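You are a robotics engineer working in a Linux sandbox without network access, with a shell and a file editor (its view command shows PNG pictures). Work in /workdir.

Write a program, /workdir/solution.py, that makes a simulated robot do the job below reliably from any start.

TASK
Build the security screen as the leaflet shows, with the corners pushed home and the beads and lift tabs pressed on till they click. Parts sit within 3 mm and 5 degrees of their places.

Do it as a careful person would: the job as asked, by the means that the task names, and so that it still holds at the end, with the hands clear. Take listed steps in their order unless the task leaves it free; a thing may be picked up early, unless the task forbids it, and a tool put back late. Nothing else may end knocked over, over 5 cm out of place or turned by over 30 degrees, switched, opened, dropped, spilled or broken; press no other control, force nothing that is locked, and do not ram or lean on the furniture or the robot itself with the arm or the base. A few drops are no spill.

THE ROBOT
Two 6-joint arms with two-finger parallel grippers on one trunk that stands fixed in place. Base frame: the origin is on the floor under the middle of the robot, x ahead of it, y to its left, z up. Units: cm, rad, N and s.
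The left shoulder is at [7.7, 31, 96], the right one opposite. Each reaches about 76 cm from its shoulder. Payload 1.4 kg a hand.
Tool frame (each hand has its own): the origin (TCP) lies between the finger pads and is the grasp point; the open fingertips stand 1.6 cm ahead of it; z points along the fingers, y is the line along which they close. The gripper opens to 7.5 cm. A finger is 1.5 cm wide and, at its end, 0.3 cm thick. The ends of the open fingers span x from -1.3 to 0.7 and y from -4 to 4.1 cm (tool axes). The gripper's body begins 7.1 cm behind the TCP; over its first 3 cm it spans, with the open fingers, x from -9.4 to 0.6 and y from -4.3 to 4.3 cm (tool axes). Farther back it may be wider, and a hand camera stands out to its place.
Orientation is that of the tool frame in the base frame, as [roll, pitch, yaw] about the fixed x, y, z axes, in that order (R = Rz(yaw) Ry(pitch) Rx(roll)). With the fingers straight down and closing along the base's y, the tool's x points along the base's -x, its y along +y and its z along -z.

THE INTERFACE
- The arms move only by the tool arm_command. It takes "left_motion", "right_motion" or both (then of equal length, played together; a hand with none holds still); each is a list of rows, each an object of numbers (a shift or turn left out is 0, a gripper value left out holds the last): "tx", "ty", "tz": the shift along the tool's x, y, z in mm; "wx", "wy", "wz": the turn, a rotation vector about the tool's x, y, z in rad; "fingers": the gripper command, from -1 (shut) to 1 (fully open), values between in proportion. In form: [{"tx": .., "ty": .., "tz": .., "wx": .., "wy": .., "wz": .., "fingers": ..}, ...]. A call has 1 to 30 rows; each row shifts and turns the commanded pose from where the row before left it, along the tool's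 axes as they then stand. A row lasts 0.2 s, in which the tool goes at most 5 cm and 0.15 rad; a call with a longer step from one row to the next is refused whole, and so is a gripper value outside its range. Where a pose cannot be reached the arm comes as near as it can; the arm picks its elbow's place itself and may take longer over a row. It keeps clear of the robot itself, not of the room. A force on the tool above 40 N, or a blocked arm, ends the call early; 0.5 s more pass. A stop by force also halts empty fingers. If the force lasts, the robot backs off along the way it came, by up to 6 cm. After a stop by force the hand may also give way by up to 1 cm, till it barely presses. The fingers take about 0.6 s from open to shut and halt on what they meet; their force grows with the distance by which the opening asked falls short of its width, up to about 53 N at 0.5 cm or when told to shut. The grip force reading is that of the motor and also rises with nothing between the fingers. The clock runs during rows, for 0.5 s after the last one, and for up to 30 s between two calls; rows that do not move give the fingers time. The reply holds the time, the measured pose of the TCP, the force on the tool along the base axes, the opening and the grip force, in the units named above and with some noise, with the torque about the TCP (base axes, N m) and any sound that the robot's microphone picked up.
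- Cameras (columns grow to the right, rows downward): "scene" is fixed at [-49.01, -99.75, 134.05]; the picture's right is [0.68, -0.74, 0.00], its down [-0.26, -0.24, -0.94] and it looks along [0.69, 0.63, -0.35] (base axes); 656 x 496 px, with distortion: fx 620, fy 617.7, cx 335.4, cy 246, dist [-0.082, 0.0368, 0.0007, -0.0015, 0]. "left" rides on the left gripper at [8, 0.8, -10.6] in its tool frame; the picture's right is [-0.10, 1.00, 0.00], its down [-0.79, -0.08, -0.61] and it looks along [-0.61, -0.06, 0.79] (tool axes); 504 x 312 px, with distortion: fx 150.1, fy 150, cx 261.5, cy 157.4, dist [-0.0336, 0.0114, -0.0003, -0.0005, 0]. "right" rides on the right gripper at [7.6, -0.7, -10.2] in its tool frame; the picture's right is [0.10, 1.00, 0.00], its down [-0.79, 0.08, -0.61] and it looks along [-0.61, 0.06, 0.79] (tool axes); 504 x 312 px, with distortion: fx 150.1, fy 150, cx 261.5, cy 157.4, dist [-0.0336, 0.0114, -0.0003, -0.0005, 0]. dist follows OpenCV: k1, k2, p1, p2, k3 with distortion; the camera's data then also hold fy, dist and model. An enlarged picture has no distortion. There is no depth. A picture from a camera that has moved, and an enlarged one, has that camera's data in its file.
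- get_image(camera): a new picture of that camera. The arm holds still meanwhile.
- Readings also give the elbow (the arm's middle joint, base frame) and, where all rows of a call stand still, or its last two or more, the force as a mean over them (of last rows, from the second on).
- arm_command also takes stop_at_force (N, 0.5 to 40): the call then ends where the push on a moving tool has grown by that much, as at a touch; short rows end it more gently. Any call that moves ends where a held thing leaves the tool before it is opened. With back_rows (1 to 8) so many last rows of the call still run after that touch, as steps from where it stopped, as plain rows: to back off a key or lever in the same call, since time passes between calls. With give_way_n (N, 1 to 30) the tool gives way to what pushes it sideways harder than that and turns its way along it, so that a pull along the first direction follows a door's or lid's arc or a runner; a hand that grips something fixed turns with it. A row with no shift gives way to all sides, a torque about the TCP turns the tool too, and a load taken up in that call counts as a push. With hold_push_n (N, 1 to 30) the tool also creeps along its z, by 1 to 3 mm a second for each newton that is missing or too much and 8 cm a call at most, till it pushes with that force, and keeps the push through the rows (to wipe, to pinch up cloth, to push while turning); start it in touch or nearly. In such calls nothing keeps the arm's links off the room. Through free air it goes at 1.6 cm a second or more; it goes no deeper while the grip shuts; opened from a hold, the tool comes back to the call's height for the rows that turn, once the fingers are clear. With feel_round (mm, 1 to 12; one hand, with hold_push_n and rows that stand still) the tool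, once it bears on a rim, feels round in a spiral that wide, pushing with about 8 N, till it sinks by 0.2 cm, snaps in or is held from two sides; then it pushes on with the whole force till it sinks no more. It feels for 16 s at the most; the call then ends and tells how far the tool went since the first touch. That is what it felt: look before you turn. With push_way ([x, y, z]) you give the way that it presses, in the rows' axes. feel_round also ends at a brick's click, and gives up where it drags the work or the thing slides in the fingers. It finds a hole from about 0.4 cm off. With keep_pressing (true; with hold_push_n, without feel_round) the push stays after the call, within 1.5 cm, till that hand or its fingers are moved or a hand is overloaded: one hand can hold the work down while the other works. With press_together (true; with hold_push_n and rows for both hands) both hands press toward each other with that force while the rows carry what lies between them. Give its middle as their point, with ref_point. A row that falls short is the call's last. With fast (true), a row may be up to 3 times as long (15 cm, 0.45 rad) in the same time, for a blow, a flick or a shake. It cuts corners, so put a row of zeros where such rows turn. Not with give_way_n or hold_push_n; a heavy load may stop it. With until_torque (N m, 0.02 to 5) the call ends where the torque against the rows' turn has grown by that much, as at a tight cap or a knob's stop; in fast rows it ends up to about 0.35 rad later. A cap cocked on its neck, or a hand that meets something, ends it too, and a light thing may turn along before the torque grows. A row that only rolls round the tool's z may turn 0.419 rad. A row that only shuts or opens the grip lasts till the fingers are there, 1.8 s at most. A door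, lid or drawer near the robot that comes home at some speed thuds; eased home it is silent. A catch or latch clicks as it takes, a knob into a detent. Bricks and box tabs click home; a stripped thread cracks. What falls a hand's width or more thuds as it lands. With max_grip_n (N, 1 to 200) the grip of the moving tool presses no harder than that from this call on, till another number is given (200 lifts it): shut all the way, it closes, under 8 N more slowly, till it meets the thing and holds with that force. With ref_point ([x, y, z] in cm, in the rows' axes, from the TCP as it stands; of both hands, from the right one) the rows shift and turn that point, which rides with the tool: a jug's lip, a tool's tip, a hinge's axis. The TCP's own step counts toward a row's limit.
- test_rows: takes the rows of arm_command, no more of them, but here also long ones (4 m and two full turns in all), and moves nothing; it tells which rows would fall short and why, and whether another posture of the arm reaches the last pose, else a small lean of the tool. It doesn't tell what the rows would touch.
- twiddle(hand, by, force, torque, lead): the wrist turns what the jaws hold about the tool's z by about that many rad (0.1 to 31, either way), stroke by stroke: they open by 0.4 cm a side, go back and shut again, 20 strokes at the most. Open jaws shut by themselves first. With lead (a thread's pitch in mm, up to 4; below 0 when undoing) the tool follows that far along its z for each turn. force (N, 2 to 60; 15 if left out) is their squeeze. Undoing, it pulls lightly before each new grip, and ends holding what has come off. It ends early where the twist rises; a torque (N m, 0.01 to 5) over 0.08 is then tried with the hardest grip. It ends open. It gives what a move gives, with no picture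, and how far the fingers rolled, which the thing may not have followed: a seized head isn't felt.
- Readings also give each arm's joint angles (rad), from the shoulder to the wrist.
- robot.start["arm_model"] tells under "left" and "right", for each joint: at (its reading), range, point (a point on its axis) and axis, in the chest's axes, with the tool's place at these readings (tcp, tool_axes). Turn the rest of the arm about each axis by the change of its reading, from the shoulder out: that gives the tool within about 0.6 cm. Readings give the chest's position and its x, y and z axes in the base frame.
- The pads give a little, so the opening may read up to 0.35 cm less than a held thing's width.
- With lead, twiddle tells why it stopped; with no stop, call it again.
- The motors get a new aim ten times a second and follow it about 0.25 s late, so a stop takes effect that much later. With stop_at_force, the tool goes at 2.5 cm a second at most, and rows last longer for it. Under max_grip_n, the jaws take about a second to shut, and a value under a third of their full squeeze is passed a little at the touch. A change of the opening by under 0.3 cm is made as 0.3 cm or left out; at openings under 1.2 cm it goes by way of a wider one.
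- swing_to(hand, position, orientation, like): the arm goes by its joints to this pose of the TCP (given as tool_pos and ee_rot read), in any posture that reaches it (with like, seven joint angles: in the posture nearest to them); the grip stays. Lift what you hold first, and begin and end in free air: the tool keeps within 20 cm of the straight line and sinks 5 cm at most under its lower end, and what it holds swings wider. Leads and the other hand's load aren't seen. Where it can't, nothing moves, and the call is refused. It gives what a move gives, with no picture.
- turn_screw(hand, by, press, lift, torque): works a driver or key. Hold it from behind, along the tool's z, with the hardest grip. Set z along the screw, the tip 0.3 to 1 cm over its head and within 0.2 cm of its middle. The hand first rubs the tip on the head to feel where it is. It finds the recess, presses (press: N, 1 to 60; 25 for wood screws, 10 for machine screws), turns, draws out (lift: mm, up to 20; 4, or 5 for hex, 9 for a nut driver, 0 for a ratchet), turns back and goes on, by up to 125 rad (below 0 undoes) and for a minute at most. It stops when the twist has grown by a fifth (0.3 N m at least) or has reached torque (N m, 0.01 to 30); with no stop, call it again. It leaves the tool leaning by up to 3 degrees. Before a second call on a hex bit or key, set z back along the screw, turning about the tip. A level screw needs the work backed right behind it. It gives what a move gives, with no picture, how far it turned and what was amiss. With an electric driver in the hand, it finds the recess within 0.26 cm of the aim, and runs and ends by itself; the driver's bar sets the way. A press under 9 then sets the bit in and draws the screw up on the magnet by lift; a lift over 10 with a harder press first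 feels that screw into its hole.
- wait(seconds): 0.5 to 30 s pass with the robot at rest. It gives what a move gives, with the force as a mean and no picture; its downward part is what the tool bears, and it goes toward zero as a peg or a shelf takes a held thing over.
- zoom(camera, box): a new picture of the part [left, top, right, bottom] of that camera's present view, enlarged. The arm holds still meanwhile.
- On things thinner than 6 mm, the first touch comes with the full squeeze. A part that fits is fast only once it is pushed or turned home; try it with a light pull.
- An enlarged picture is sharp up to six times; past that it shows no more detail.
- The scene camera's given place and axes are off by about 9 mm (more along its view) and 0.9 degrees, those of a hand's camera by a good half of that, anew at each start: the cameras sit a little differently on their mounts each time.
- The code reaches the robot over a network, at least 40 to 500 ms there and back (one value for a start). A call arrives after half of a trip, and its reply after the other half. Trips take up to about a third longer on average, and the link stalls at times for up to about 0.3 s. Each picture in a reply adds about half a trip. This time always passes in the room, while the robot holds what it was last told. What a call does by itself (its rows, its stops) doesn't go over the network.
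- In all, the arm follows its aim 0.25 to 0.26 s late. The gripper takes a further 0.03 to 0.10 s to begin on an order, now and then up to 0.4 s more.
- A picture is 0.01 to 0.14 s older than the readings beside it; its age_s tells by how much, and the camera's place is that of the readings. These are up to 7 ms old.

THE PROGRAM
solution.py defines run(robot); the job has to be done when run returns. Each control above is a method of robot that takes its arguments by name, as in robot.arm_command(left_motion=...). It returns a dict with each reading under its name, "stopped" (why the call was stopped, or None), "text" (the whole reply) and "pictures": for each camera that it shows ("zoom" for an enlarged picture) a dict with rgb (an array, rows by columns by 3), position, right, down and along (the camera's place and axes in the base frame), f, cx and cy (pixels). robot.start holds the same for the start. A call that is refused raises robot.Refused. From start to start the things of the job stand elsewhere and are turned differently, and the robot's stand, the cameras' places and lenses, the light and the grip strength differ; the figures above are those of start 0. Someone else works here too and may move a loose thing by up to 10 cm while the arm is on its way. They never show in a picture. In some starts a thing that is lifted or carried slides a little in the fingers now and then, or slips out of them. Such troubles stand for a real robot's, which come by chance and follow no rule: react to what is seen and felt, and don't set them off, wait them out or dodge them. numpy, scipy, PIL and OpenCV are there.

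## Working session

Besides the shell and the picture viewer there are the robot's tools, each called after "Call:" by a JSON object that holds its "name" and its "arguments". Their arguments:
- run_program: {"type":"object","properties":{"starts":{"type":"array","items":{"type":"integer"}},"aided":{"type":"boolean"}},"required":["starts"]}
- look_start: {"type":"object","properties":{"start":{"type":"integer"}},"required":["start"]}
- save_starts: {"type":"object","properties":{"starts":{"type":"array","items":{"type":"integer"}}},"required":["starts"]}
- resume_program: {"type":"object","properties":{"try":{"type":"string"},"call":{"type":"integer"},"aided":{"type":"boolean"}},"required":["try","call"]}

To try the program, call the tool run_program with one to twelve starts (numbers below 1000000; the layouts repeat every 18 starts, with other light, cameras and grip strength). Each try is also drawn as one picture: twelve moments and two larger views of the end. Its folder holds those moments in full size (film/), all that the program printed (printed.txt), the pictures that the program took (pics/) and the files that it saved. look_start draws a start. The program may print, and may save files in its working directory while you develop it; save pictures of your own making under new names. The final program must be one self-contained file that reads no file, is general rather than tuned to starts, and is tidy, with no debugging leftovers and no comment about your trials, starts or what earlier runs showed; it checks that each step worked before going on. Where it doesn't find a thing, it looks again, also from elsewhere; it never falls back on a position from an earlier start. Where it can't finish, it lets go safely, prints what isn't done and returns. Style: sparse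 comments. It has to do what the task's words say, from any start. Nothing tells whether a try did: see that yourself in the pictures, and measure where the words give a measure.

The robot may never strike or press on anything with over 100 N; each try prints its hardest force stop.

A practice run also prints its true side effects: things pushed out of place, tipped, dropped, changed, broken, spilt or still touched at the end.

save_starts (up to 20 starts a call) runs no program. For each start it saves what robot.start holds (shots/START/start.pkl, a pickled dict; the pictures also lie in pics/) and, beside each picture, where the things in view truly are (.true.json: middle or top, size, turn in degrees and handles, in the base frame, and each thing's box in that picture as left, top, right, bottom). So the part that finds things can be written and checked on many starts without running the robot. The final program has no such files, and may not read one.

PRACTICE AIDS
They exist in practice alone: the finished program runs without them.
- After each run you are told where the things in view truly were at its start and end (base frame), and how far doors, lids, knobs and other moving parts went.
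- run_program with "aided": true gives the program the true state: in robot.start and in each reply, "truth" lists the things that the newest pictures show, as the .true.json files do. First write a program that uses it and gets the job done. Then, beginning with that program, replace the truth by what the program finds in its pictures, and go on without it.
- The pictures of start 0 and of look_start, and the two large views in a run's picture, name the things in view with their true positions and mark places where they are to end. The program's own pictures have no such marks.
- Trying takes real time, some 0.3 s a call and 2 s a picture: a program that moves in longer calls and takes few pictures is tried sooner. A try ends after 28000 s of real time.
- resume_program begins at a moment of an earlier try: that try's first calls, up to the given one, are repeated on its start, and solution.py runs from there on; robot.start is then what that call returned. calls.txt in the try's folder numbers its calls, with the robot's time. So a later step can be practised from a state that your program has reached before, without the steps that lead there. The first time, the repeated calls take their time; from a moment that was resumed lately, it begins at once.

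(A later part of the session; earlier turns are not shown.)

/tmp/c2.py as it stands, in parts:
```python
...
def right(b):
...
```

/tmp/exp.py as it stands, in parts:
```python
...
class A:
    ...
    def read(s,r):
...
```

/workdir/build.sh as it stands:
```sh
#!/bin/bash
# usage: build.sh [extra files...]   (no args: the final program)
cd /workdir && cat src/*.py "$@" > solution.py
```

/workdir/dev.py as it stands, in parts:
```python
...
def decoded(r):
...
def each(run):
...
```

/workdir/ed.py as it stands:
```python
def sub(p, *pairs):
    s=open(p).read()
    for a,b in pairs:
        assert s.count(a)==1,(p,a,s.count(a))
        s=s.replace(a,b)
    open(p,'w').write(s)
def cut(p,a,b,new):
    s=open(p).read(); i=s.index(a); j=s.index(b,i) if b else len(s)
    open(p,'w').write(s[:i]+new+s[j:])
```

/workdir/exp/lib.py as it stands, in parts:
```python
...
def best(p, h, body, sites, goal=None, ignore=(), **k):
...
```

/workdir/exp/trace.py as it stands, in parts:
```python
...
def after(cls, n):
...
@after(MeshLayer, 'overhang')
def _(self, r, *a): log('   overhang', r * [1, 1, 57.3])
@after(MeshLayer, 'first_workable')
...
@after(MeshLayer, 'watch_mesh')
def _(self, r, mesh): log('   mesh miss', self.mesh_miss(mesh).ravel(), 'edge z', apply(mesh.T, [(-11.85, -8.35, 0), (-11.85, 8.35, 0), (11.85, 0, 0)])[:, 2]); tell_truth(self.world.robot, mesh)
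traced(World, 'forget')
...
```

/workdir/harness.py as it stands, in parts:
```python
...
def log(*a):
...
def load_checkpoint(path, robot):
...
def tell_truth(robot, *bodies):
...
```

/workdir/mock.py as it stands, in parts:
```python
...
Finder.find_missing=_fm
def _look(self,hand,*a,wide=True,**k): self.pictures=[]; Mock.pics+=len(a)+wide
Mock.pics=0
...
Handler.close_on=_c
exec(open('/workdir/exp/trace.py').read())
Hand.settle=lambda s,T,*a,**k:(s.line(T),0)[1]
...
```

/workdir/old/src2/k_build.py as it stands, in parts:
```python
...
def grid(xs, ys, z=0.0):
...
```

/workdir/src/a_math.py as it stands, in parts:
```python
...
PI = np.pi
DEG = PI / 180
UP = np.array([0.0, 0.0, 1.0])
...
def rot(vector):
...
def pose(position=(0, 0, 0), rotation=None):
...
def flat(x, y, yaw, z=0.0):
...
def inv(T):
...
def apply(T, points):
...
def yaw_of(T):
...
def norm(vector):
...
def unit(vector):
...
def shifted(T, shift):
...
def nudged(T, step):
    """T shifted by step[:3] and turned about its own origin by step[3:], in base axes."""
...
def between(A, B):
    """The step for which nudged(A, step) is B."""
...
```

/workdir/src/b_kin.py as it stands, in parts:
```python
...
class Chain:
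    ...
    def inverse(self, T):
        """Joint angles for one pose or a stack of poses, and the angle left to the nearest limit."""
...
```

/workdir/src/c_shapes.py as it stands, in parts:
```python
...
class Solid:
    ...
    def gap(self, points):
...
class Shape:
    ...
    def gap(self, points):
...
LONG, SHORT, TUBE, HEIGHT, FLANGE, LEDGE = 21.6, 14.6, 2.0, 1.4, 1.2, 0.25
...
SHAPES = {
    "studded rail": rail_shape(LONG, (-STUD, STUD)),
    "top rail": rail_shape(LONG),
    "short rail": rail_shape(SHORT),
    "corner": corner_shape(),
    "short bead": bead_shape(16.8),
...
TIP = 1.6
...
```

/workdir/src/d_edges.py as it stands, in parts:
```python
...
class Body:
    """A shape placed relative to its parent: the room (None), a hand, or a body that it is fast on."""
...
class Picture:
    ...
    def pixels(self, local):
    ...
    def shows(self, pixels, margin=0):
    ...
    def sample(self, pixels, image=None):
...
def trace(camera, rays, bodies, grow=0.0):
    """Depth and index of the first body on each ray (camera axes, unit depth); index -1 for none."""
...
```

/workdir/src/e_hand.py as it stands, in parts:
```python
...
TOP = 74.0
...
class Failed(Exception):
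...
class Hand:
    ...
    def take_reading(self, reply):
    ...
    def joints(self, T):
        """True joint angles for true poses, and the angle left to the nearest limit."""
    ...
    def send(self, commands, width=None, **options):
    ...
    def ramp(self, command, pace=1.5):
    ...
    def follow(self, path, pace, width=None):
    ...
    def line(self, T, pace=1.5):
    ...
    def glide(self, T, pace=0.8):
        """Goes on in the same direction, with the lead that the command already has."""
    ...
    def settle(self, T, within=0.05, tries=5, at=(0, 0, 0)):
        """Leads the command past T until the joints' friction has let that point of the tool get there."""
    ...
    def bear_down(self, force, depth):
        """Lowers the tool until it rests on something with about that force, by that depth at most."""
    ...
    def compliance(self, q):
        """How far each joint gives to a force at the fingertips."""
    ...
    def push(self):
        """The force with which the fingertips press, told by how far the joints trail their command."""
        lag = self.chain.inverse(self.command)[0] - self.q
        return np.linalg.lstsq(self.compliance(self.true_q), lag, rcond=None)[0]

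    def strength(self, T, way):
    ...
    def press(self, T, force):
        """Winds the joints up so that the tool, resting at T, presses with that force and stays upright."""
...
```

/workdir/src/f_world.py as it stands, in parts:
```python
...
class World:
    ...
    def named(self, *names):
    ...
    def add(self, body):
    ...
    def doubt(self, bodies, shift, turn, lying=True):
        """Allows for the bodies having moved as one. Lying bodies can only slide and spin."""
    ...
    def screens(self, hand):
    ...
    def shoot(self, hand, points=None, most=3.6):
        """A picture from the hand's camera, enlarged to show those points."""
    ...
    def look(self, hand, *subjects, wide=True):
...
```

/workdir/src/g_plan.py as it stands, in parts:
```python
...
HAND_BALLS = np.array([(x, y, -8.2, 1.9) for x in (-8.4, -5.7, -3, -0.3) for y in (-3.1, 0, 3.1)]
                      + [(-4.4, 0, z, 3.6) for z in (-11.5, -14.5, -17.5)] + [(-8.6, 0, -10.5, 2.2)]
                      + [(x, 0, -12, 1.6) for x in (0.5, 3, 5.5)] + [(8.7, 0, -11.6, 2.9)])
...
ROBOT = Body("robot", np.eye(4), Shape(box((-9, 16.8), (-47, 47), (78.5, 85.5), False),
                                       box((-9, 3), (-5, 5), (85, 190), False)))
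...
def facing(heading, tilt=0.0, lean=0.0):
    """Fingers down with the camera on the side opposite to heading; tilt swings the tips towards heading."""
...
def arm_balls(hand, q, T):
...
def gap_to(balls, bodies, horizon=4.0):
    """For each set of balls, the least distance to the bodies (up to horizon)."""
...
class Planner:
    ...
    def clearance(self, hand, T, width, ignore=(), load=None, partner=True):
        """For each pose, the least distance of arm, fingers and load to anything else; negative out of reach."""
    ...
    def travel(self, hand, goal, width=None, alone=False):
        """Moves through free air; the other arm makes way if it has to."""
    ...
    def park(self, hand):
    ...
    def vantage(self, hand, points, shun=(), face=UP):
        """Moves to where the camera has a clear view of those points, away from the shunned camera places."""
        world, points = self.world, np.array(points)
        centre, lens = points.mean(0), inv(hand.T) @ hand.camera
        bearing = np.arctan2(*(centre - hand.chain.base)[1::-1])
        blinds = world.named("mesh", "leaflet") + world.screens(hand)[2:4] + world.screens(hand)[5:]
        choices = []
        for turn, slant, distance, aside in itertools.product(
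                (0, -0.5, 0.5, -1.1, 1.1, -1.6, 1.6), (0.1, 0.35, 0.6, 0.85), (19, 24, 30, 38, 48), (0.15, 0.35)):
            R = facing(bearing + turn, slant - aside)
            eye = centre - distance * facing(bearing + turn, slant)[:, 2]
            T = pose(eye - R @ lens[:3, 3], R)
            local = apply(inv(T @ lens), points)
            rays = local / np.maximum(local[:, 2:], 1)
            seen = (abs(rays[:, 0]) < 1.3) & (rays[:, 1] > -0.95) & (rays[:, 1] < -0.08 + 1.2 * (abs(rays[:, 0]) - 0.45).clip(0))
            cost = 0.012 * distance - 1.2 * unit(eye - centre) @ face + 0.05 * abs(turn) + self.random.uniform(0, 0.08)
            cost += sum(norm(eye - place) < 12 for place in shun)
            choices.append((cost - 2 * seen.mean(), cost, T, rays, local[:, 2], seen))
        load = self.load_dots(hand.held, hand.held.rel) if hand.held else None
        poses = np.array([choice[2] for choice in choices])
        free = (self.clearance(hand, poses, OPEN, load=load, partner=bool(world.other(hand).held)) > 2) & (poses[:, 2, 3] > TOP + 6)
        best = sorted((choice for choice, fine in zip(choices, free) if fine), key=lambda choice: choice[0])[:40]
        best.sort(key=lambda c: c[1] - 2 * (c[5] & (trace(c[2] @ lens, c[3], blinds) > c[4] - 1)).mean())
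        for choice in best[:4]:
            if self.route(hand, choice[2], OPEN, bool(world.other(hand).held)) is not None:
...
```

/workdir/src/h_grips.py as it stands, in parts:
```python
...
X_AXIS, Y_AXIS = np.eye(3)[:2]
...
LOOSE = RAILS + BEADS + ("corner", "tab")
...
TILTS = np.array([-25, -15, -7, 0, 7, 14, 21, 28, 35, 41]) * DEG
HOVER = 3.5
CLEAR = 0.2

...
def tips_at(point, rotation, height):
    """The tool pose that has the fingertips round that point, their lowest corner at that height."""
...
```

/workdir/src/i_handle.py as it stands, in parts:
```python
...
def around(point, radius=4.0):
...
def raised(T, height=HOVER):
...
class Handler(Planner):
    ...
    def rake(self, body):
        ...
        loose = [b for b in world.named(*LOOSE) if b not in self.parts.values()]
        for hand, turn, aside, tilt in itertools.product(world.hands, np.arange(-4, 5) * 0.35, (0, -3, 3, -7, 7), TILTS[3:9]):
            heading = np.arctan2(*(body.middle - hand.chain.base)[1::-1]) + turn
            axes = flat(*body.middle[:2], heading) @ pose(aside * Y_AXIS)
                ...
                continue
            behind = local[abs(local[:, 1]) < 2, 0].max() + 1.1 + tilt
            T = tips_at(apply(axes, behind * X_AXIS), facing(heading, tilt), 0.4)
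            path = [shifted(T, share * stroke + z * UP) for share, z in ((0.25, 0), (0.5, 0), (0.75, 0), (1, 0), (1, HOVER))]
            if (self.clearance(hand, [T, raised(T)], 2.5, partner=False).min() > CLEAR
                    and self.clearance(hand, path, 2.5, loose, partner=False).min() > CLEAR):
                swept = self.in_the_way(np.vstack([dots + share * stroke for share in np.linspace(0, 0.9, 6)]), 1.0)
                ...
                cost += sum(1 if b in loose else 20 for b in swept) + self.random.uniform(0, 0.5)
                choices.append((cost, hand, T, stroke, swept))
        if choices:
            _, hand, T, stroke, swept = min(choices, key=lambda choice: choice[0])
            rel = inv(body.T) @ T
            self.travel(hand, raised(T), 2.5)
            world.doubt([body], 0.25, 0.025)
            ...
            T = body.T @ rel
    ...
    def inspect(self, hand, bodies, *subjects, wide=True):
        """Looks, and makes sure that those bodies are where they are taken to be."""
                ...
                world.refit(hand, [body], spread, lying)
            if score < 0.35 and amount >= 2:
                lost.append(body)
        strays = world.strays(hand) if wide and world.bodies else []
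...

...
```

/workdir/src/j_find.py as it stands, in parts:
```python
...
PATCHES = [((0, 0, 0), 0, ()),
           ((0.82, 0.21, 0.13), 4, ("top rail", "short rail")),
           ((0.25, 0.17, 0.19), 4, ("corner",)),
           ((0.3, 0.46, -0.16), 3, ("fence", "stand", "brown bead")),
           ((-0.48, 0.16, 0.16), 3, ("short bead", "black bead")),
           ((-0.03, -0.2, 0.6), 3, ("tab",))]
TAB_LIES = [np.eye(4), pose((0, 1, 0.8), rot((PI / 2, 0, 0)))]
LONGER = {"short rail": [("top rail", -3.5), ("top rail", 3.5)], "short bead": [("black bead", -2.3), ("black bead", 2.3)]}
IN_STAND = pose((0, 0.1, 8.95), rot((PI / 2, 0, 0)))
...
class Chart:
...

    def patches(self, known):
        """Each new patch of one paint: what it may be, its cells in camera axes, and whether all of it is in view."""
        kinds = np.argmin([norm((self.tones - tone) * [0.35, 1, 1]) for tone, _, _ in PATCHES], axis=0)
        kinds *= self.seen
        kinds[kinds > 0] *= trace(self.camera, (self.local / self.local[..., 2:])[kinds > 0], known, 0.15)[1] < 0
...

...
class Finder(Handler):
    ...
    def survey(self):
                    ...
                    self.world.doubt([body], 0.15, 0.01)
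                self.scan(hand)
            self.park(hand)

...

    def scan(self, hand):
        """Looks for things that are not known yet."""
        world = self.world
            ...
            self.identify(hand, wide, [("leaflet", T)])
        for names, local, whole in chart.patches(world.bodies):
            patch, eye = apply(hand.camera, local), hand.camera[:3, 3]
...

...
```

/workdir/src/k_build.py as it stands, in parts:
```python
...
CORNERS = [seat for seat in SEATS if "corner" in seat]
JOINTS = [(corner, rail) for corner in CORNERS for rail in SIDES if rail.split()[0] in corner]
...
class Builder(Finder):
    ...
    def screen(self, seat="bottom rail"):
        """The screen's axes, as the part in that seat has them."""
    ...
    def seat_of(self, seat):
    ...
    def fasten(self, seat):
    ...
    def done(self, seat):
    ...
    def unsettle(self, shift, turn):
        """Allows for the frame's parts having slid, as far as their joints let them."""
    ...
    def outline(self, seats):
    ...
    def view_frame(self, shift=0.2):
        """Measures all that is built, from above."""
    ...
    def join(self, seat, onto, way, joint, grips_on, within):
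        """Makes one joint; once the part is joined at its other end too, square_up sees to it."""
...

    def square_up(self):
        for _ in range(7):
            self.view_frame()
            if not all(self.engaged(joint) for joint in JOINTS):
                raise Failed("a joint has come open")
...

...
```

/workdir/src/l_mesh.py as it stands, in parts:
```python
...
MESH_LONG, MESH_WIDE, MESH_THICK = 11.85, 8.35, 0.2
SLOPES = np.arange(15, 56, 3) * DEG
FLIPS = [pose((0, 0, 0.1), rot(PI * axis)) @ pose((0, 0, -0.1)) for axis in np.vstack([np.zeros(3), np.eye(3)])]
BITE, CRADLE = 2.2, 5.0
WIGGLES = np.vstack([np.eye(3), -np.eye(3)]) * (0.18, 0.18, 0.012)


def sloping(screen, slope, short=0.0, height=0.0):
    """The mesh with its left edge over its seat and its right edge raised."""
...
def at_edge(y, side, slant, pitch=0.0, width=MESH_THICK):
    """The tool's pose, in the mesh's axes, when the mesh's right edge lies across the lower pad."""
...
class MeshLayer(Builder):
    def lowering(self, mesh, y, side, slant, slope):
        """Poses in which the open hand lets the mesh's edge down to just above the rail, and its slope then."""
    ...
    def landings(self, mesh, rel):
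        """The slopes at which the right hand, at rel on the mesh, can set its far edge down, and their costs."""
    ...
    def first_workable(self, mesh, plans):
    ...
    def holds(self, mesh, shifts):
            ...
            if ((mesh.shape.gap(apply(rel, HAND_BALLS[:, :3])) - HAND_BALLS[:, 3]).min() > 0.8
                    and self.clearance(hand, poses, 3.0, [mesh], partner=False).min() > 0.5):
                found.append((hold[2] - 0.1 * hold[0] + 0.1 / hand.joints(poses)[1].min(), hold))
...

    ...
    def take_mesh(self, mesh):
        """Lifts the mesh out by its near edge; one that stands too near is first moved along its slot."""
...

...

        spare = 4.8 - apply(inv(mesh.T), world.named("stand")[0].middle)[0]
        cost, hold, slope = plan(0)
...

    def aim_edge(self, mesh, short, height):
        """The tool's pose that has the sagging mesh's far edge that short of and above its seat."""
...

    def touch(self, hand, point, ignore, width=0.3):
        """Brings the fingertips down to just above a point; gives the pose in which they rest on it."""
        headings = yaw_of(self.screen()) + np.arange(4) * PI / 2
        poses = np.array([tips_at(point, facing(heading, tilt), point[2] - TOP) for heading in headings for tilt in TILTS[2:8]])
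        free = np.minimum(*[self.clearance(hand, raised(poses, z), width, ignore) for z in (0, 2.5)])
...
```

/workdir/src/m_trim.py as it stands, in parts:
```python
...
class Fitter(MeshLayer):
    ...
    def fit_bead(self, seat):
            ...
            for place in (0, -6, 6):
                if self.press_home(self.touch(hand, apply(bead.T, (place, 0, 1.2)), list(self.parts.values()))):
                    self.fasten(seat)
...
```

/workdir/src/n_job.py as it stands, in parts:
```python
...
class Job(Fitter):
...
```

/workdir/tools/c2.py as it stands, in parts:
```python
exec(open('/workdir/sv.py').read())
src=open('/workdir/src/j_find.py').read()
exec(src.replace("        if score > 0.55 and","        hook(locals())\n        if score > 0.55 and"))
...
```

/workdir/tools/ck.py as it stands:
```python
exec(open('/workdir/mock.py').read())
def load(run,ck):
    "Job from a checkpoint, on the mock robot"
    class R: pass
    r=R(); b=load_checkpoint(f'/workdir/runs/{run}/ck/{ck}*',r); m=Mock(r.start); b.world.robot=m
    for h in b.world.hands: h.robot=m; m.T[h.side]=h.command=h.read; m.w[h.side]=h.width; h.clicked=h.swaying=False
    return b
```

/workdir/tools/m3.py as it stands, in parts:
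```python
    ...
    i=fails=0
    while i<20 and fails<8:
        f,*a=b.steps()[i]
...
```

```bash
cd /workdir && python3 - <<'E'
exec(open('ed.py').read())
cut('src/l_mesh.py','    def aim_edge(','    def touch(','''    def aim_edge(self, mesh, low, short, aside, height, roll):
        """The tool's pose that has the mesh's far edge that far from its seat, and rolled up about its low end."""
        hand, corner = self.world.right, np.array([-MESH_LONG, low * MESH_WIDE, 0])
        grip = pose(hand.T[:3, 3])
        axis = unit(apply(mesh.T, corner) - grip[:3, 3])
        twist = -axis * (mesh.T[2, 1] + low * roll) / np.cross(axis, mesh.T[:3, 1])[2]
        turns = np.array([grip @ pose(rotation=rot(share * twist)) @ inv(grip) for share in (1, 0.7, 0.35, 0)])
        rolled = turns[0] @ mesh.T
        x, y, z = apply(rolled, corner)
        edge = flat(x, y, np.arctan2(-rolled[0, 1], rolled[1, 1]), z)
        poses = self.screen("left rail") @ pose(corner + (short, -low * aside, LEDGE + height)) @ inv(edge) @ turns @ hand.T
        free = self.clearance(hand, poses, CRADLE, [mesh], partner=False)
        return poses[np.argmax(np.minimum(hand.joints(poses)[1], 0.08) + (free > 0.5))]

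    def set_edge(self, mesh, slope):
        """Dips one far corner into the frame, leans it on the rail beside it, and levels the edge on to the flange."""
        world, hand = self.world, self.world.right
        self.travel(hand, sloping(self.screen("left rail"), slope, 0.6, 6) @ inv(mesh.rel))
        self.vantage(world.left, np.vstack([self.outline(CORNERS[::2]), raised(mesh.T, -3)[:3, 3] + around(0, 12)]),
                     face=unit(UP - self.screen()[:3, 0]))
        world.doubt([mesh], 0.3, 0.1, lying=False)
        self.watch_mesh(mesh, [mesh])
        low = -np.sign(mesh.T[2, 1])
        for short, aside, height, roll, within in ENTRY:
            T = self.aim_edge(mesh, low, short, aside, height, roll)
            hand.glide(T, 0.5)
            hand.settle(T, within, 3, apply(mesh.rel, (-MESH_LONG, low * MESH_WIDE, 0)))
            if height > HEIGHT:
                self.watch_mesh(mesh, [mesh] * (height > 2))

    def lay_mesh(self):
        """Sets the far edge on the flanges, lets the near edge down on one finger, and draws that finger out."""
        world, hand, helper = self.world, self.world.right, self.world.left
        if "mesh" in self.parts:
            return
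        mesh = world.named("mesh")[0]
        if not hand.held:
            self.take_mesh(mesh)
        hold, slope = self.mesh_plan
        self.set_edge(mesh, slope)
        slope = self.first_workable(mesh, [(abs(s - np.arcsin(mesh.T[2, 0])), hold, s) for s in SLOPES])[2]
        if not slope:
            raise Failed("the hand has no room to let the mesh down")
        self.hold_down(apply(self.parts["left rail"].T, (0, -0.2, HEIGHT)), 4)
        path, low = self.lowering(mesh, *hold, slope)
        slip = between(sloping(self.screen("left rail"), slope, 0.4) @ at_edge(*hold), hand.T)
        with suppress(Failed):
            for width in (1.5, 3, CRADLE):
                hand.send([hand.command], width)
            world.place(mesh, sloping(self.screen("left rail"), low))
            hand.follow([nudged(T, slip * share) for T, share in zip(path, np.linspace(0.9, 0, len(path)))], 0.8)
            helper.line(raised(helper.T))
            self.true_up(mesh)
        self.hold_down(apply(self.screen("left rail"), (1.8 - MESH_LONG, 0, 1.2)), 2.5)
        hand.held, self.parts["mesh"], mesh.shape = None, mesh, SHAPES["laid mesh"]
        world.place(mesh, self.seat_of("mesh"))
        hand.ramp(shifted(hand.command, 4 * self.screen()[:3, 0]), 0.3)
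        helper.line(raised(helper.T))
        hand.line(raised(hand.T, 4))
        self.park(hand)

    def hold_down(self, point, force):
        with suppress(Failed):
            self.touch(self.world.left, point)
            self.world.left.bear_down(force, 1.2)

    def true_up(self, mesh):
        """Moves the finger that carries the mesh's near edge until that edge is over its seat."""
        world, hand = self.world, self.world.right
        self.vantage(world.left, self.outline(CORNERS))
        world.doubt([mesh], 0.4, 0.03)
        self.unsettle(0.2, 0.015)
        for _ in range(2):
            self.watch_mesh(mesh)
            miss = self.mesh_miss(mesh).diagonal().clip(-1, 1)
            miss[0] *= miss[0] < -0.3
            if abs(miss).max() < 0.1:
                break
            hand.settle(shifted(hand.T, self.screen()[:3, :2] @ miss), 0.05, 3)
            world.doubt([mesh], norm(miss), norm(miss) / 20)

    def mesh_miss(self, mesh):
        """How far the middles of the mesh's left and right edge are from their seats, in the screen's axes."""
        return np.array([(x, 0) - apply(inv(self.screen(rail)) @ mesh.T, (x, 0, 0))[:2]
                         for x, rail in ((-MESH_LONG, "left rail"), (MESH_LONG, "right rail"))])

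    def watch_mesh(self, mesh, checked=()):
        self.world.doubt([mesh], 0.08, 0.015, lying=False)
        self.unsettle(0.04, 0.004)
        self.inspect(self.world.left, checked, np.vstack([mesh.points, self.outline(CORNERS)]))

    def covered(self, picture, rail, place):
        """How wide a strip of the rail's white top the mesh dims at that place along it."""
        hand = self.world.left
        local = apply(inv(hand.camera) @ rail.T @ pose(place * X_AXIS), grid((-0.7, 0.71, 0.05), (-0.8, 0.99, 0.03), HEIGHT))
        if (trace(hand.camera, local / local[:, 2:], self.world.screens(hand))[1] >= 0).any():
            return 0.0
        light = picture.sample(picture.pixels(local)).reshape(29, -1, 3).mean((0, 2))
        white = max(light.max(), 0.85 * np.percentile(picture.rgb.mean(2), 98))
        return 0.03 * (light < 0.6 * white).sum()

    def overhang(self):
        """The shift and turn that take the mesh off the rails on which the camera sees it lie."""
        self.view_frame(0.5)
        rows, wanted = [], []
        for corner, side in JOINTS:
            rail = self.parts[side]
            place = 0.7 * apply(inv(rail.T), self.parts[corner].T[:3, 3])[0]
            overlap = self.covered(self.world.pictures[1 + CORNERS.index(corner)], rail, place)
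            rows.append([*rail.T[:2, 1], place])
            wanted.append((overlap + 0.1) * (overlap > 0.05))
        return 2 * np.linalg.lstsq(np.array(rows), np.array(wanted), rcond=None)[0]

    def rub_in(self, moves):
        """Draws the mesh along under the fingertips by each of those moves; tells whether it lies on the flanges."""
        hand, tips = self.world.left, pose(TIP * UP)
        hand.bear_down(2.0, 2.0)
        start = hand.T @ tips
        for x, y, turn in moves:
            for _ in range(8):
                if (hand.T @ tips)[2, 3] < TOP + LEDGE + MESH_THICK + 0.27:
                    return True
                miss = between(hand.T @ tips, nudged(start, np.array([x, y, 0, 0, 0, turn]))) * [1, 1, 0, 0, 0, 1]
                if norm(miss * [1, 1, 1, 1, 1, 6]) < 0.09:
                    break
                hand.ramp(nudged(hand.command, 0.9 * miss), 0.25)
        return False

    def seat_mesh(self):
        """Feels whether the mesh lies down on the flanges, and draws it off the rails until it does."""
        hand = self.world.left
        for _ in range(7):
            if self.done("mesh"):
                return
            move = self.overhang()
            self.touch(hand, apply(self.screen(), (0, 0, HEIGHT + 0.3)), 6.0)
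            if self.rub_in(move + WIGGLES[:1 if norm(move) > 0.5 else None]) and norm(move * [1, 1, 10]) < 0.15:
                self.fasten("mesh")
            hand.press(hand.T, -0.5 * UP)
            hand.line(raised(hand.T))
        raise Failed("the mesh does not drop into the frame")

''')
sub('src/l_mesh.py',
 ('WIGGLES = np.vstack([np.eye(3), -np.eye(3)]) * (0.18, 0.18, 0.012)\n','''WIGGLES = np.vstack([np.zeros(3), np.eye(3), -np.eye(3)]) * (0.25, 0.25, 0.025)
# The far edge's way in: short of its seat, aside, height, roll, and how closely that is kept.
ENTRY = [(0.8, 0.4, 3, 0.08, 0.3), (0.7, 0.4, 1.9, 0.08, 0.1), (0.7, 0.4, 0.5, 0.08, 0.15),
         (0.6, -0.35, 0.5, 0.08, 0.3), (0.5, -0.35, 0.4, 0, 0.3), (0.4, 0, 0.05, 0, 0.3)]
'''),
 ('def touch(self, hand, point, ignore, width=0.3):','def touch(self, hand, point, width=0.3):'),
 ('        headings = yaw_of(self.screen()) + np.arange(4) * PI / 2\n','        headings, ignore = yaw_of(self.screen()) + np.arange(4) * PI / 2, [*self.parts.values(), *self.world.named("mesh")]\n'))
sub('src/m_trim.py',(', (place, 0, 1.2)), list(self.parts.values()))):',', (place, 0, 1.2)))):'))
sub('src/k_build.py',('''    def square_up(self):
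''','''    def square_up(self):
        if self.world.right.held or "mesh" in self.parts and not self.done("mesh"):
            return
'''))
sub('src/i_handle.py',('''            if score < 0.35 and amount >= 2:
''','''            built_in = "mesh" in self.parts and body in self.parts.values()
            if score < 0.35 and amount >= 2 and body.name in LOOSE and not built_in:
'''),
('''        for hand, turn, aside, tilt in itertools.product(world.hands, np.arange(-4, 5) * 0.35, (0, -3, 3, -7, 7), TILTS[3:9]):
''','''        for hand, turn, aside, (side, tilt) in itertools.product(world.hands, np.arange(-4, 5) * 0.35, (0, -3, 3, -7, 7), HOOKS):
'''),
('''            behind = local[abs(local[:, 1]) < 2, 0].max() + 1.1 + tilt
            T = tips_at(apply(axes, behind * X_AXIS), facing(heading, tilt), 0.4)
''','''            behind = local[abs(local[:, 1]) < 2, 0].max() + 0.9 + np.tan(tilt + 0.15)
            R, width = (facing(heading - side * PI / 2, 0, side * tilt), 0.3) if side else (facing(heading, tilt), 2.5)
            T = tips_at(apply(axes, behind * X_AXIS), R, 0.4)
'''),
('[T, raised(T)], 2.5, partner','[T, raised(T)], width, partner'),('path, 2.5, loose','path, width, loose'),
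('(cost, hand, T, stroke, swept))','(cost, hand, T, width, stroke, swept))'),('_, hand, T, stroke, swept =','_, hand, T, width, stroke, swept ='),
('self.travel(hand, raised(T), 2.5)','self.travel(hand, raised(T), width)'))
sub('src/h_grips.py',('HOVER = 3.5\n','HOOKS = [(0, tilt) for tilt in TILTS[3:9]] + list(itertools.product((-1, 1), np.array([32, 40, 47, 53]) * DEG))\nHOVER = 3.5\n'))
sub('src/e_hand.py',('''        lag = self.chain.inverse(self.command)[0] - self.q
        return np.linalg.lstsq(self.compliance(self.true_q), lag, rcond=None)[0]
''','''        lag, give = self.chain.inverse(self.command)[0] - self.q, self.compliance(self.true_q)
        return np.linalg.solve(give.T @ give + 2e-6 * np.eye(3), give.T @ lag)
'''))
sub('src/g_plan.py',('''        for turn, slant, distance, aside in itertools.product(
                (0, -0.5, 0.5, -1.1, 1.1, -1.6, 1.6), (0.1, 0.35, 0.6, 0.85), (19, 24, 30, 38, 48), (0.15, 0.35)):
            R = facing(bearing + turn, slant - aside)
''','''        for turn, slant, distance, aside, swing in itertools.product(
                (0, -0.5, 0.5, -1.1, 1.1, -1.6, 1.6), (0.1, 0.35, 0.6, 0.85, 1.0), (19, 24, 30, 38, 46, 54),
                (-0.05, 0.15, 0.35), (0, -0.6, 0.6)):
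            R = facing(bearing + turn + swing, slant - aside)
'''),
('''            cost += sum(norm(eye - place) < 12 for place in shun)
''','''            cost += 0.15 * (abs(swing) + (aside < 0)) + sum(norm(eye - place) < 12 for place in shun)
'''),('for choice in best[:4]:','for choice in best[:8]:'))
sub('src/j_find.py',('''           ((-0.03, -0.2, 0.6), 3, ("tab",))]
''','''           ((-0.03, -0.2, 0.6), 3, ("tab",))]
SHADOW = (-0.62, 0.06, -0.01)
'''),
('def patches(self, known):','def patches(self, known, shadows):'),
('''        kinds = np.argmin([norm((self.tones - tone) * [0.35, 1, 1]) for tone, _, _ in PATCHES], axis=0)
''','''        tones = [tone for tone, _, _ in PATCHES] + [SHADOW] * shadows
        kinds = np.argmin([norm((self.tones - tone) * [0.35, 1, 1]) for tone in tones], axis=0)
'''),
('''            self.scan(hand)
            visits''','''            self.scan(hand, len(eyes) % 2 == 0)
            visits'''),
('''    def scan(self, hand):
        """Looks for things that are not known yet."""''','''    def scan(self, hand, shadows=False):
        """Looks for things that are not known yet, with or without telling shadows from black things."""'''),
('chart.patches(world.bodies)','chart.patches(world.bodies, shadows)'))
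sub('exp/trace.py',("def _(self, r, mesh): log('   mesh miss'","def _(self, r, mesh, *a): log('   mesh miss'"),
("def _(self, r, *a): log('   overhang', r * [1, 1, 57.3])","def _(self, r, *a): log('   overhang', r * [1, 1, 57.3], np.array(_cov[-8:])); tell_truth(self.world.robot, self.parts['mesh'])\n_cov = []\n@after(MeshLayer, 'covered')\ndef _(self, r, *a): _cov.append(r)\n@after(MeshLayer, 'rub_in')\ndef _(self, r, *a): log('   rubbed', r, apply(self.world.left.T, (0, 0, TIP)), 'push', self.world.left.push)"))
E
cat >> mock.py <<'E'
_covered=MeshLayer.covered
MeshLayer.covered=lambda *a:0.0
E
sed -i 's/self.pictures=\[\]; Mock/self.pictures=[None]*6; Mock/' mock.py
cat > /tmp/a.py <<'E'
exec(open('/workdir/dev.py').read())
class Replay:
    def __init__(s,run,a,b): s.r=[x for x in itertools.takewhile(lambda x:x[0]<=b,each(run)) if x[0]>=a]
ims=[]
for run,ck,calls in (('026_start46','1007',(1015,1070)),('026_start47','0975',(983,1033,1299)),('026_start47','0873',(873,))):
    class R: pass
    r=R(); b=load_checkpoint(f'/workdir/runs/{run}/ck/{ck}*',r); w=b.world; h=w.left
    if 'mesh' in b.parts: m=b.parts['mesh']; m.shape=SHAPES['laid mesh']; w.place(m,b.seat_of('mesh'))
    rec={i:(n,k,x) for i,n,k,x in Replay(run,calls[0]-12,calls[-1]).r}
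    for c in calls:
        last=[rec[i][2] for i in range(c-12,c) if rec[i][0] in('arm_command','wait')][-1]
        for hh in w.hands: hh.take_reading(last); hh.swaying=False
        pics=iter([decoded(rec[i][2]) for i in range(c-4,c+1)]); r.zoom=lambda **k:next(pics); b.vantage=lambda *a:None
        prof=[]
        def cov(picture,rail,place):
            local = apply(inv(h.camera) @ rail.T @ pose(place * X_AXIS), grid((-0.7, 0.71, 0.05), (-0.8, 0.99, 0.03), HEIGHT))
            light = picture.sample(picture.pixels(local)).reshape(29, -1, 3).mean((0, 2)); v=Job.covered(b,picture,rail,place)
            print('   %.2f'%v,int(np.percentile(picture.rgb.mean(2), 98)),light[2::4].astype(int), picture.shows(picture.pixels(local)).all()); return v
        b.covered=cov
        print(run,c,b.overhang()*[1,1,57.3])
E
python3 /tmp/a.py
```

```text
   0.00 223 [203 203 203 203 203 203 203 203 202 203 202 203 204 204 204] True
   0.00 223 [207 206 205 206 207 207 206 204 206 206 205 204 205 206 192] True
   0.00 223 [214 214 214 214 213 213 213 212 212 212 212 211 211 211 212] True
   1.80 223 [101 103  99  99  98  99 100 101  98  99  96  95  96  99  95] True
   0.00 227 [220 218 219 218 218 219 219 218 217 217 217 217 217 218 203] True
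   0.00 227 [220 220 219 219 220 219 219 220 219 219 219 219 219 218 197] True
   0.00 224 [23 24 25 26 26 27 28 29 30 32 33 36 38 41 43] True
   0.00 224 [225 226 226 227 227 229 230 232 232 234 235 236 236 236 207] True
026_start46 1015 [-0.07  0.96 -2.88]
   1.80 225 [31 31 31 31 31 31 32 32 32 32 32 32 32 33 33] False
   0.00 225 [212 213 212 214 214 213 212 211 212 210 212 212 211 211 185] False
   0.00 217 [208 208 208 208 207 207 207 207 207 207 207 207 206 206 206] True
   1.80 217 [32 32 30 31 31 29 31 31 33 31 34 33 35 40 58] True
   0.00 221 [212 212 211 211 212 212 212 213 212 211 211 211 210 209 187] True
   0.00 221 [222 221 221 221 221 221 222 222 221 222 222 221 221 220 200] True
   1.80 201 [86 92 90 56 41 36 29 30 29 29 30 30 36 38 34] True
   0.00 201 [220 219 218 217 217 217 216 216 217 217 217 216 216 216 194] True
026_start46 1070 [ 0.84  1.91 -3.6 ]
   0.00 211 [200 200 200 200 200 200 199 200 199 199 200 200 200 200 204] True
   0.00 211 [169 171 171 170 171 169 169 170 169 169 169 171 169 168 148] True
   0.00 202 [208 207 207 206 206 206 206 206 205 205 204 205 204 204 204] True
   1.80 202 [93 92 84 86 82 84 79 82 76 82 78 79 77 80 90] True
   0.00 206 [197 197 197 197 197 197 196 197 197 197 196 197 197 197 178] True
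   0.00 206 [206 206 207 207 206 205 206 206 206 206 206 206 206 207 182] True
   0.72 186 [127 135 132 127 123 120 116 113 106  57  43  40  39  42  35] True
   0.60 186 [202 201 201 200 197 194 192 189 186 148  81  87  65  73  55] True
026_start47 983 [-0.34  1.38 -2.91]
   0.00 201 [189 189 189 189 189 188 189 189 188 188 188 188 188 188 191] True
   0.00 201 [141 150 150 150 149 150 150 149 149 149 150 149 150 150 121] True
   0.00 189 [197 197 197 197 196 196 197 196 196 196 196 195 195 195 193] True
   1.80 189 [29 26 29 28 29 30 31 31 26 29 29 33 33 37 30] True
   0.00 201 [188 189 190 187 188 187 188 189 188 187 188 187 188 188 182] True
   0.00 201 [201 201 201 202 202 201 201 201 201 201 201 201 201 202 184] True
   1.02 174 [132 136 135 132 128 124  75  33  33  26  29  27  38  30  47] True
   0.00 174 [177 177 176 176 176 177 177 177 177 177 177 177 179 179 169] True
026_start47 1033 [ 0.02  1.51 -1.02]
   0.00 194 [179 179 178 179 178 178 178 179 178 178 177 178 178 179 178] True
   0.00 194 [142 150 150 151 150 150 149 150 150 150 150 150 150 151 124] True
   0.00 200 [201 201 201 201 201 201 200 200 200 200 199 199 199 199 200] True
   1.80 200 [28 31 26 27 28 26 30 27 31 28 32 30 34 30 38] True
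   0.00 206 [192 190 190 189 189 189 189 189 188 188 189 188 188 187 178] True
   0.00 206 [26 26 27 27 27 26 27 27 28 27 28 28 27 28 27] True
   1.08 182 [114 129 130 126 119 113  40  34  32  28  28  24  24  27  37] True
   0.00 182 [50 48 47 47 46 45 45 45 45 44 43 42 42 42 42] True
026_start47 1299 [ 0.01  1.54 -0.91]
   0.00 197 [187 187 186 187 187 186 187 185 186 186 186 186 186 186 187] True
   0.00 197 [183 184 185 185 185 184 184 184 184 184 184 185 185 185 174] True
   0.00 194 [198 198 198 198 197 197 197 197 197 196 196 195 196 195 198] True
   0.00 194 [183 184 184 184 184 184 185 185 185 185 184 184 185 184 194] True
   0.00 202 [197 197 196 196 196 196 196 196 196 196 197 197 197 198 177] True
   0.00 202 [201 200 200 201 201 201 201 201 200 201 201 200 200 198 172] True
   0.00 176 [172 172 171 172 172 173 172 172 172 173 173 173 173 173 182] True
   0.00 176 [180 180 179 179 179 179 179 180 179 179 178 178 178 179 163] True
026_start47 873 [0. 0. 0.]
```

```bash
cd /workdir && python3 - <<'E'
exec(open('ed.py').read())
cut('src/l_mesh.py','    def covered(','    def touch(','''    def covered(self, rail, place):
        """How wide a strip of the rail's white top the mesh dims at that place along it."""
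        world, hand = self.world, self.world.left
        spots = grid((-0.7, 0.71, 0.05), (-0.8, 0.99, 0.03), HEIGHT) + place * X_AXIS
        local = apply(inv(hand.camera) @ rail.T, spots)
        if not world.pictures[0].shows(world.pictures[0].pixels(local)).all() or (
                trace(hand.camera, local / local[:, 2:], world.screens(hand), 0.2)[1] >= 0).any():
            self.vantage(hand, around(apply(rail.T, (0.7 * place, 3, 0)), 7))
            world.look(hand)
        picture = world.shoot(hand, apply(rail.T, spots))
        light = picture.sample(picture.pixels(apply(inv(hand.camera) @ rail.T, spots))).reshape(29, -1, 3).mean((0, 2))
        white = max(light.max(), 0.85 * np.percentile(picture.rgb.mean(2), 98))
        return 0.03 * (light < 0.6 * white).sum()

    def overhang(self):
        """The shift and turn that take the mesh off the rails on which the camera sees it lie."""
        self.view_frame(0.5)
        rows, wanted = [], []
        for corner, side in JOINTS:
            rail = self.parts[side]
            place = 0.7 * apply(inv(rail.T), self.parts[corner].T[:3, 3])[0]
            overlap = self.covered(rail, place)
            rows.append([*rail.T[:2, 1], place])
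            wanted.append((overlap + 0.1) * (overlap > 0.05))
        return 2 * np.linalg.lstsq(np.array(rows), np.array(wanted), rcond=None)[0]

    def on_flanges(self):
        return apply(self.world.left.T, TIP * UP)[2] < TOP + LEDGE + MESH_THICK + 0.3

    def rub_in(self, moves):
        """Draws the mesh along under the fingertips, to one place after the other, until it drops in."""
        hand, tips = self.world.left, pose(TIP * UP)
        start = hand.T @ tips
        for x, y, turn in moves:
            for _ in range(8):
                miss = between(hand.T @ tips, nudged(start, np.array([x, y, 0, 0, 0, turn]))) * [1, 1, 0, 0, 0, 1]
                if self.on_flanges() or norm(miss * [1, 1, 1, 1, 1, 6]) < 0.09:
                    break
                hand.ramp(nudged(hand.command, 0.9 * miss), 0.25)

    def seat_mesh(self):
        """Feels whether the mesh lies down on the flanges, and draws it off the rails until it does."""
        hand = self.world.left
        for _ in range(7):
            if self.done("mesh"):
                return
            move = self.overhang()
            self.touch(hand, apply(self.screen(), (0, 0, HEIGHT + 0.3)), 6.0)
            hand.bear_down(2.0, 2.0)
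            if self.on_flanges():
                self.fasten("mesh")
            self.rub_in(move + WIGGLES[:1 if norm(move) > 0.5 else None])
            hand.press(hand.T, -0.5 * UP)
            hand.line(raised(hand.T))
        raise Failed("the mesh does not drop into the frame")

''')
sub('exp/trace.py',("log('   rubbed', r,","log('   rubbed',"))
sub('mock.py',("w.add(Body(b.name,b.T))","w.add(Body(b.name,b.T))")) if False else None
E
sed -i 's/while i<20 and fails<8/while i<20 and fails<5/' tools/m3.py; time tools/m3 026_start{36,37,45,46,47,48} 025_start{38,40}
```

```text
026_start37 [40. 7.] [-1. -1. 32.] 18 cost 3.6; [-1. -1. 24.] 18 cost 3.3; [-1. -1. 32.] 18 cost 0.0; | F 14 the short bead RAKE => step 20 t 990 cpu 10 relays 8 standups 2
026_start46 [40. -3.] [-1. 1. 16.] 15 cost 2.7; [-1. 1. 16.] 15 cost 2.8; [-1. 1. 16.] 15 cost 0.0; => step 20 t 1051 cpu 10 relays 8 standups 2
026_start48 [35. 7.] [0. 0. 0.] 0 cost inf; [-4. -1. 40.] 27 cost 4.7; [-4. -1. 40.] 27 cost 4.7; [-4. -1. 40.] 27 cost 0.0; => step 20 t 969 cpu 10 relays 7 standups 2
025_start40 [35. 2.] [-4. -1. 40.] 27 cost 4.7; [-1. -1. 32.] 21 cost 3.8; [-4. -1. 40.] 30 cost 0.0; => step 20 t 1067 cpu 11 relays 9 standups 2
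026_start36 [40. -3.] | F 4 the short rail RAKE [-1. -1. 24.] 18 cost 3.4; [-1. -1. 24.] 18 cost 3.4; [-1. -1. 24.] 18 cost 0.0; => step 20 t 1012 cpu 11 relays 9 standups 3
026_start45 [35. 12.] [-1. -1. 16.] 18 cost 3.1; [-1. -1. 16.] 18 cost 3.0; [-1. -1. 16.] 18 cost 0.0; => step 20 t 968 cpu 9 relays 7 standups 2
026_start47 [40. 2.] [-7. -1. 40.] 30 cost 5.3; [-1. -1. 32.] 18 cost 3.5; [-1. -1. 32.] 18 cost 3.5; [-1. -1. 32.] 18 cost 0.0; => step 20 t 1029 cpu 11 relays 9 standups 3
025_start38 [35. 2.] [-7. -1. 40.] 33 cost 5.6; [-1. -1. 32.] 18 cost 3.6; [-1. -1. 32.] 18 cost 3.6; [-1. -1. 32.] 18 cost 0.0; => step 20 t 927 cpu 9 relays 6 standups 2
real	0m49.893s
user	1m21.811s
sys	0m0.426s
```

```bash
cd /workdir; cat > /tmp/a.py <<'E'
exec(open('/workdir/tools/ck.py').read())
def log(*a): pass
b=load('025_start41','0671_s'); w=b.world; hand=w.right; mesh=w.named('mesh')[0]
print(b.screen()[:3,3], hand.chain.base, hand.chain.low, hand.chain.high)
outward = unit((mesh.middle - hand.chain.base) * [1, 1, 0])
w.place(mesh, min((mesh.T @ flip for flip in FLIPS), key=lambda T: T[2, 1] + T[:3, 0] @ outward))
print(mesh.middle, yaw_of(mesh.T)/DEG, apply(inv(mesh.T), w.named("stand")[0].middle))
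for y,side in itertools.product((-6.8,-4,-1,2),(-1,1)):
    row=[]
    for sl in np.arange(0,81,8):
        rel=at_edge(y,side,sl*DEG); L=b.landings(mesh,rel)
        c=[b.clearance(hand,[raised(mesh.T@pose(-s*X_AXIS)@rel,z) for z in np.linspace(0,y+13.3,4)],3.0,[mesh],partner=False).min() for s in (0,4.8,6)]
        row.append('%d:%s%s'%(sl,''.join('x' if v<-8 else 'c' if v<0.5 else 'O' for v in c),'-' if not L else round(L[0][1]/DEG)))
    print(y,side,*row)
E
python3 /tmp/a.py
```

```text
[39.42 40.98 74.  ] [  5.99 -30.02  96.02] [-2.58 -1.54  0.34 -1.54 -1.54 -2.06] [3.02 2.06 3.05 1.54 1.54 2.06]
[ 39.22 -30.17  82.94] -166.4849135825774 [-0.03  7.34  0.19]
-6.8 -1 0:xxx18 8:xxx21 16:xxx24 24:ccO- 32:ccO- 40:OOO- 48:OOO- 56:OOO- 64:OOO- 72:OOO- 80:OOO-
-6.8 1 0:xxx15 8:xxx15 16:xxx15 24:xxx- 32:xxx- 40:xxx- 48:xxx- 56:xxx- 64:xxx- 72:xxx- 80:xxx-
-4 -1 0:xxx15 8:xxx18 16:xxx24 24:xxx24 32:xcO24 40:ccO- 48:ccO- 56:OOO- 64:OOO- 72:OOO- 80:OOO-
-4 1 0:xxx15 8:xxx15 16:xxx15 24:xxx15 32:xxx18 40:xxx18 48:xxx24 56:xxx24 64:xxx27 72:xxx- 80:xxx-
-1 -1 0:xxx15 8:xxx15 16:xxx18 24:xxx18 32:xxx24 40:xcO27 48:ccO- 56:ccO- 64:OOO- 72:OOO- 80:OOO-
-1 1 0:xxx15 8:xxx15 16:xxx15 24:xxx15 32:xxx18 40:xxx18 48:xxx18 56:xxx21 64:xxx27 72:xxx27 80:xxx-
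2 -1 0:xxx15 8:xxx15 16:xxx18 24:xxx18 32:xxx21 40:xcO21 48:xcO27 56:ccO30 64:cOO- 72:ccc- 80:Occ-
2 1 0:xxx15 8:xxx15 16:xxx15 24:xxx15 32:xxx18 40:xxx18 48:xxx18 56:xxx18 64:xxx18 72:xxx24 80:xxx27
```

```bash
cd /workdir && sed -i 's/T\[2, 1\] + T\[:3, 0\] @ outward/T[2, 1] - T[:3, 0] @ outward/; s/(0,4.8,6)/(0,4.8,-4.8)/; s/(-6.8,-4,-1,2),(-1,1)/(-6.8,-4,-1,2),(1,)/' /tmp/a.py && python3 /tmp/a.py | tail -4; cat > /tmp/b.py <<'E'
exec(open('/workdir/tools/ck.py').read())
def log(*a): pass
b=load('025_start41','0671_s'); w=b.world; hand=w.right; mesh=w.named('mesh')[0]
outward = unit((mesh.middle - hand.chain.base) * [1, 1, 0])
w.place(mesh, min((mesh.T @ flip for flip in FLIPS), key=lambda T: T[2, 1] + T[:3, 0] @ outward))
for y in (-6.8,-4,-1,2): print(y,[round((mesh.shape.gap(apply(at_edge(y,s,a*DEG), HAND_BALLS[:, :3])) - HAND_BALLS[:, 3]).min(),1).item() for s in (-1,1) for a in range(24,81,8)])
for y,sl in ((-4,32),(-4,36),(-4,40),(-1,40),(-1,44),(-1,48),(2,56)):
  for s in (4.8,5.4):
    T=(mesh.T@pose(-s*X_AXIS)@at_edge(y,-1,sl*DEG))[None]; q,room=hand.joints(T); arm=arm_balls(hand,q,T)
    d=norm(arm[0, 11:, None, :3] - arm[0, None, :4, :3])-8
    print(y,sl,s,q[0],room,'self %.1f'%d.min(),np.unravel_index(d.argmin(),d.shape),'robot',gap_to(arm[:,3:],[ROBOT]),[round(x[1]/DEG) for x in b.landings(mesh,at_edge(y,-1,sl*DEG))])
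E
python3 /tmp/b.py | sed 's/np.int64//g'
```

```text
-6.8 1 0:xxx15 8:xxx15 16:xxx15 24:xxx- 32:xxx- 40:xxx- 48:xxx- 56:xxx- 64:xxx- 72:xxx- 80:xxx-
-4 1 0:xxx15 8:xxx15 16:xxx15 24:xxx15 32:xxx18 40:xxx18 48:xxx24 56:xxx24 64:xxx27 72:xxx- 80:xxx-
-1 1 0:xxx15 8:xxx15 16:xxx15 24:xxx15 32:xxx18 40:xxx18 48:xxx18 56:xxx21 64:xxx27 72:xxx27 80:xxx-
2 1 0:xxx15 8:xxx15 16:xxx15 24:xxx15 32:xxx18 40:xxx18 48:xxx18 56:xxx18 64:xxx18 72:xxx24 80:xxx27
-6.8 [3.4, 2.8, 3.2, 2.4, 2.2, 2.5, 2.7, 2.7, 4.8, 4.2, 3.6, 2.8, 2.1, 2.2, 2.5, 2.1]
-4 [2.3, 2.3, 1.5, 0.8, 0.9, 0.7, -0.1, -0.1, 4.8, 4.2, 3.6, 2.8, 2.1, 1.2, 0.3, -0.2]
-1 [1.3, 1.1, -0.3, -0.4, -0.7, -1.8, -2.0, -2.0, 3.2, 2.7, 3.0, 2.6, 1.7, 1.2, 0.3, -0.5]
2 [1.2, -0.4, -1.4, -1.6, -2.0, -3.2, -3.4, -3.7, 3.2, 1.3, 0.0, 0.1, -0.2, -0.6, -1.3, -2.3]
-4 32 4.8 [-0.32 -0.6   3.   -0.19 -0.46 -0.34] [0.06] self 6.2 ((14), (0)) robot [-0.42] [24]
-4 32 5.4 [-0.3  -0.56  2.99 -0.22 -0.44 -0.32] [0.07] self 6.7 ((14), (0)) robot [0.16] [24]
-4 36 4.8 [-0.29 -0.57  2.94 -0.1  -0.41 -0.35] [0.12] self 7.2 ((18), (0)) robot [-0.46] []
-4 36 5.4 [-0.27 -0.53  2.93 -0.13 -0.39 -0.33] [0.13] self 7.6 ((18), (0)) robot [0.13] []
-4 40 4.8 [-0.26 -0.53  2.88 -0.02 -0.36 -0.35] [0.17] self 7.0 ((18), (0)) robot [-0.43] []
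-4 40 5.4 [-0.24 -0.49  2.87 -0.04 -0.35 -0.34] [0.19] self 7.5 ((18), (0)) robot [0.15] []
-1 40 4.8 [-0.26 -0.37  2.96 -0.26 -0.36 -0.35] [0.09] self 7.6 ((14), (0)) robot [-0.44] [27, 30, 33, 36]
-1 40 5.4 [-0.25 -0.34  2.95 -0.28 -0.35 -0.34] [0.11] self 8.2 ((14), (0)) robot [0.14] [27, 30, 33, 36]
-1 44 4.8 [-0.23 -0.35  2.9  -0.16 -0.32 -0.35] [0.15] self 8.3 ((18), (0)) robot [-0.36] [27]
-1 44 5.4 [-0.22 -0.31  2.89 -0.18 -0.31 -0.34] [0.16] self 8.7 ((18), (0)) robot [0.22] [27]
-1 48 4.8 [-0.21 -0.31  2.85 -0.07 -0.28 -0.35] [0.21] self 8.0 ((19), (0)) robot [-0.22] []
-1 48 5.4 [-0.19 -0.28  2.83 -0.09 -0.27 -0.34] [0.22] self 8.4 ((19), (0)) robot [0.36] []
2 56 4.8 [-0.16 -0.09  2.79 -0.11 -0.2  -0.35] [0.26] self 9.2 ((19), (0)) robot [0.21] [30]
2 56 5.4 [-0.15 -0.07  2.77 -0.12 -0.2  -0.34] [0.28] self 9.5 ((19), (0)) robot [0.79] [30]
```

```bash
cd /workdir && python3 - <<'E'
exec(open('ed.py').read())
sub('src/l_mesh.py',('spare = 4.8 -','spare = 5.8 -'),('3.0, [mesh], partner=False).min() > 0.5','3.0, [mesh], partner=False).min() > 0.1'))
E
tools/m3 025_start{41,42,44} 026_start48 && ./build.sh harness.py exp/trace.py exp/steps.py
```

```text
025_start42 [35. -8.] | F 5 the top rail RAKE [-1. -1. 16.] 18 cost 3.1; [-1. -1. 16.] 18 cost 3.1; [-1. -1. 16.] 18 cost 0.0; => step 20 t 1047 cpu 12 relays 10 standups 2
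026_start48 [35. 7.] [0. 0. 0.] 0 cost inf; [-1. -1. 32.] 27 cost 4.6; [-1. -1. 24.] 18 cost 4.6; [-1. -1. 24.] 18 cost 0.0; => step 20 t 983 cpu 10 relays 7 standups 2
025_start41 [35. 12.] [0. 0. 0.] 0 cost inf; [-4. -1. 32.] 24 cost 5.1; [-4. -1. 32.] 24 cost 5.2; [-4. -1. 32.] 24 cost 0.0; => step 20 t 965 cpu 10 relays 7 standups 2
025_start44 [40. -8.] | F 5 the top rail RAKE [-1. -1. 16.] 18 cost 3.5; [-1. -1. 16.] 18 cost 3.4; [-1. -1. 16.] 18 cost 0.0; => step 20 t 973 cpu 11 relays 8 standups 2
```

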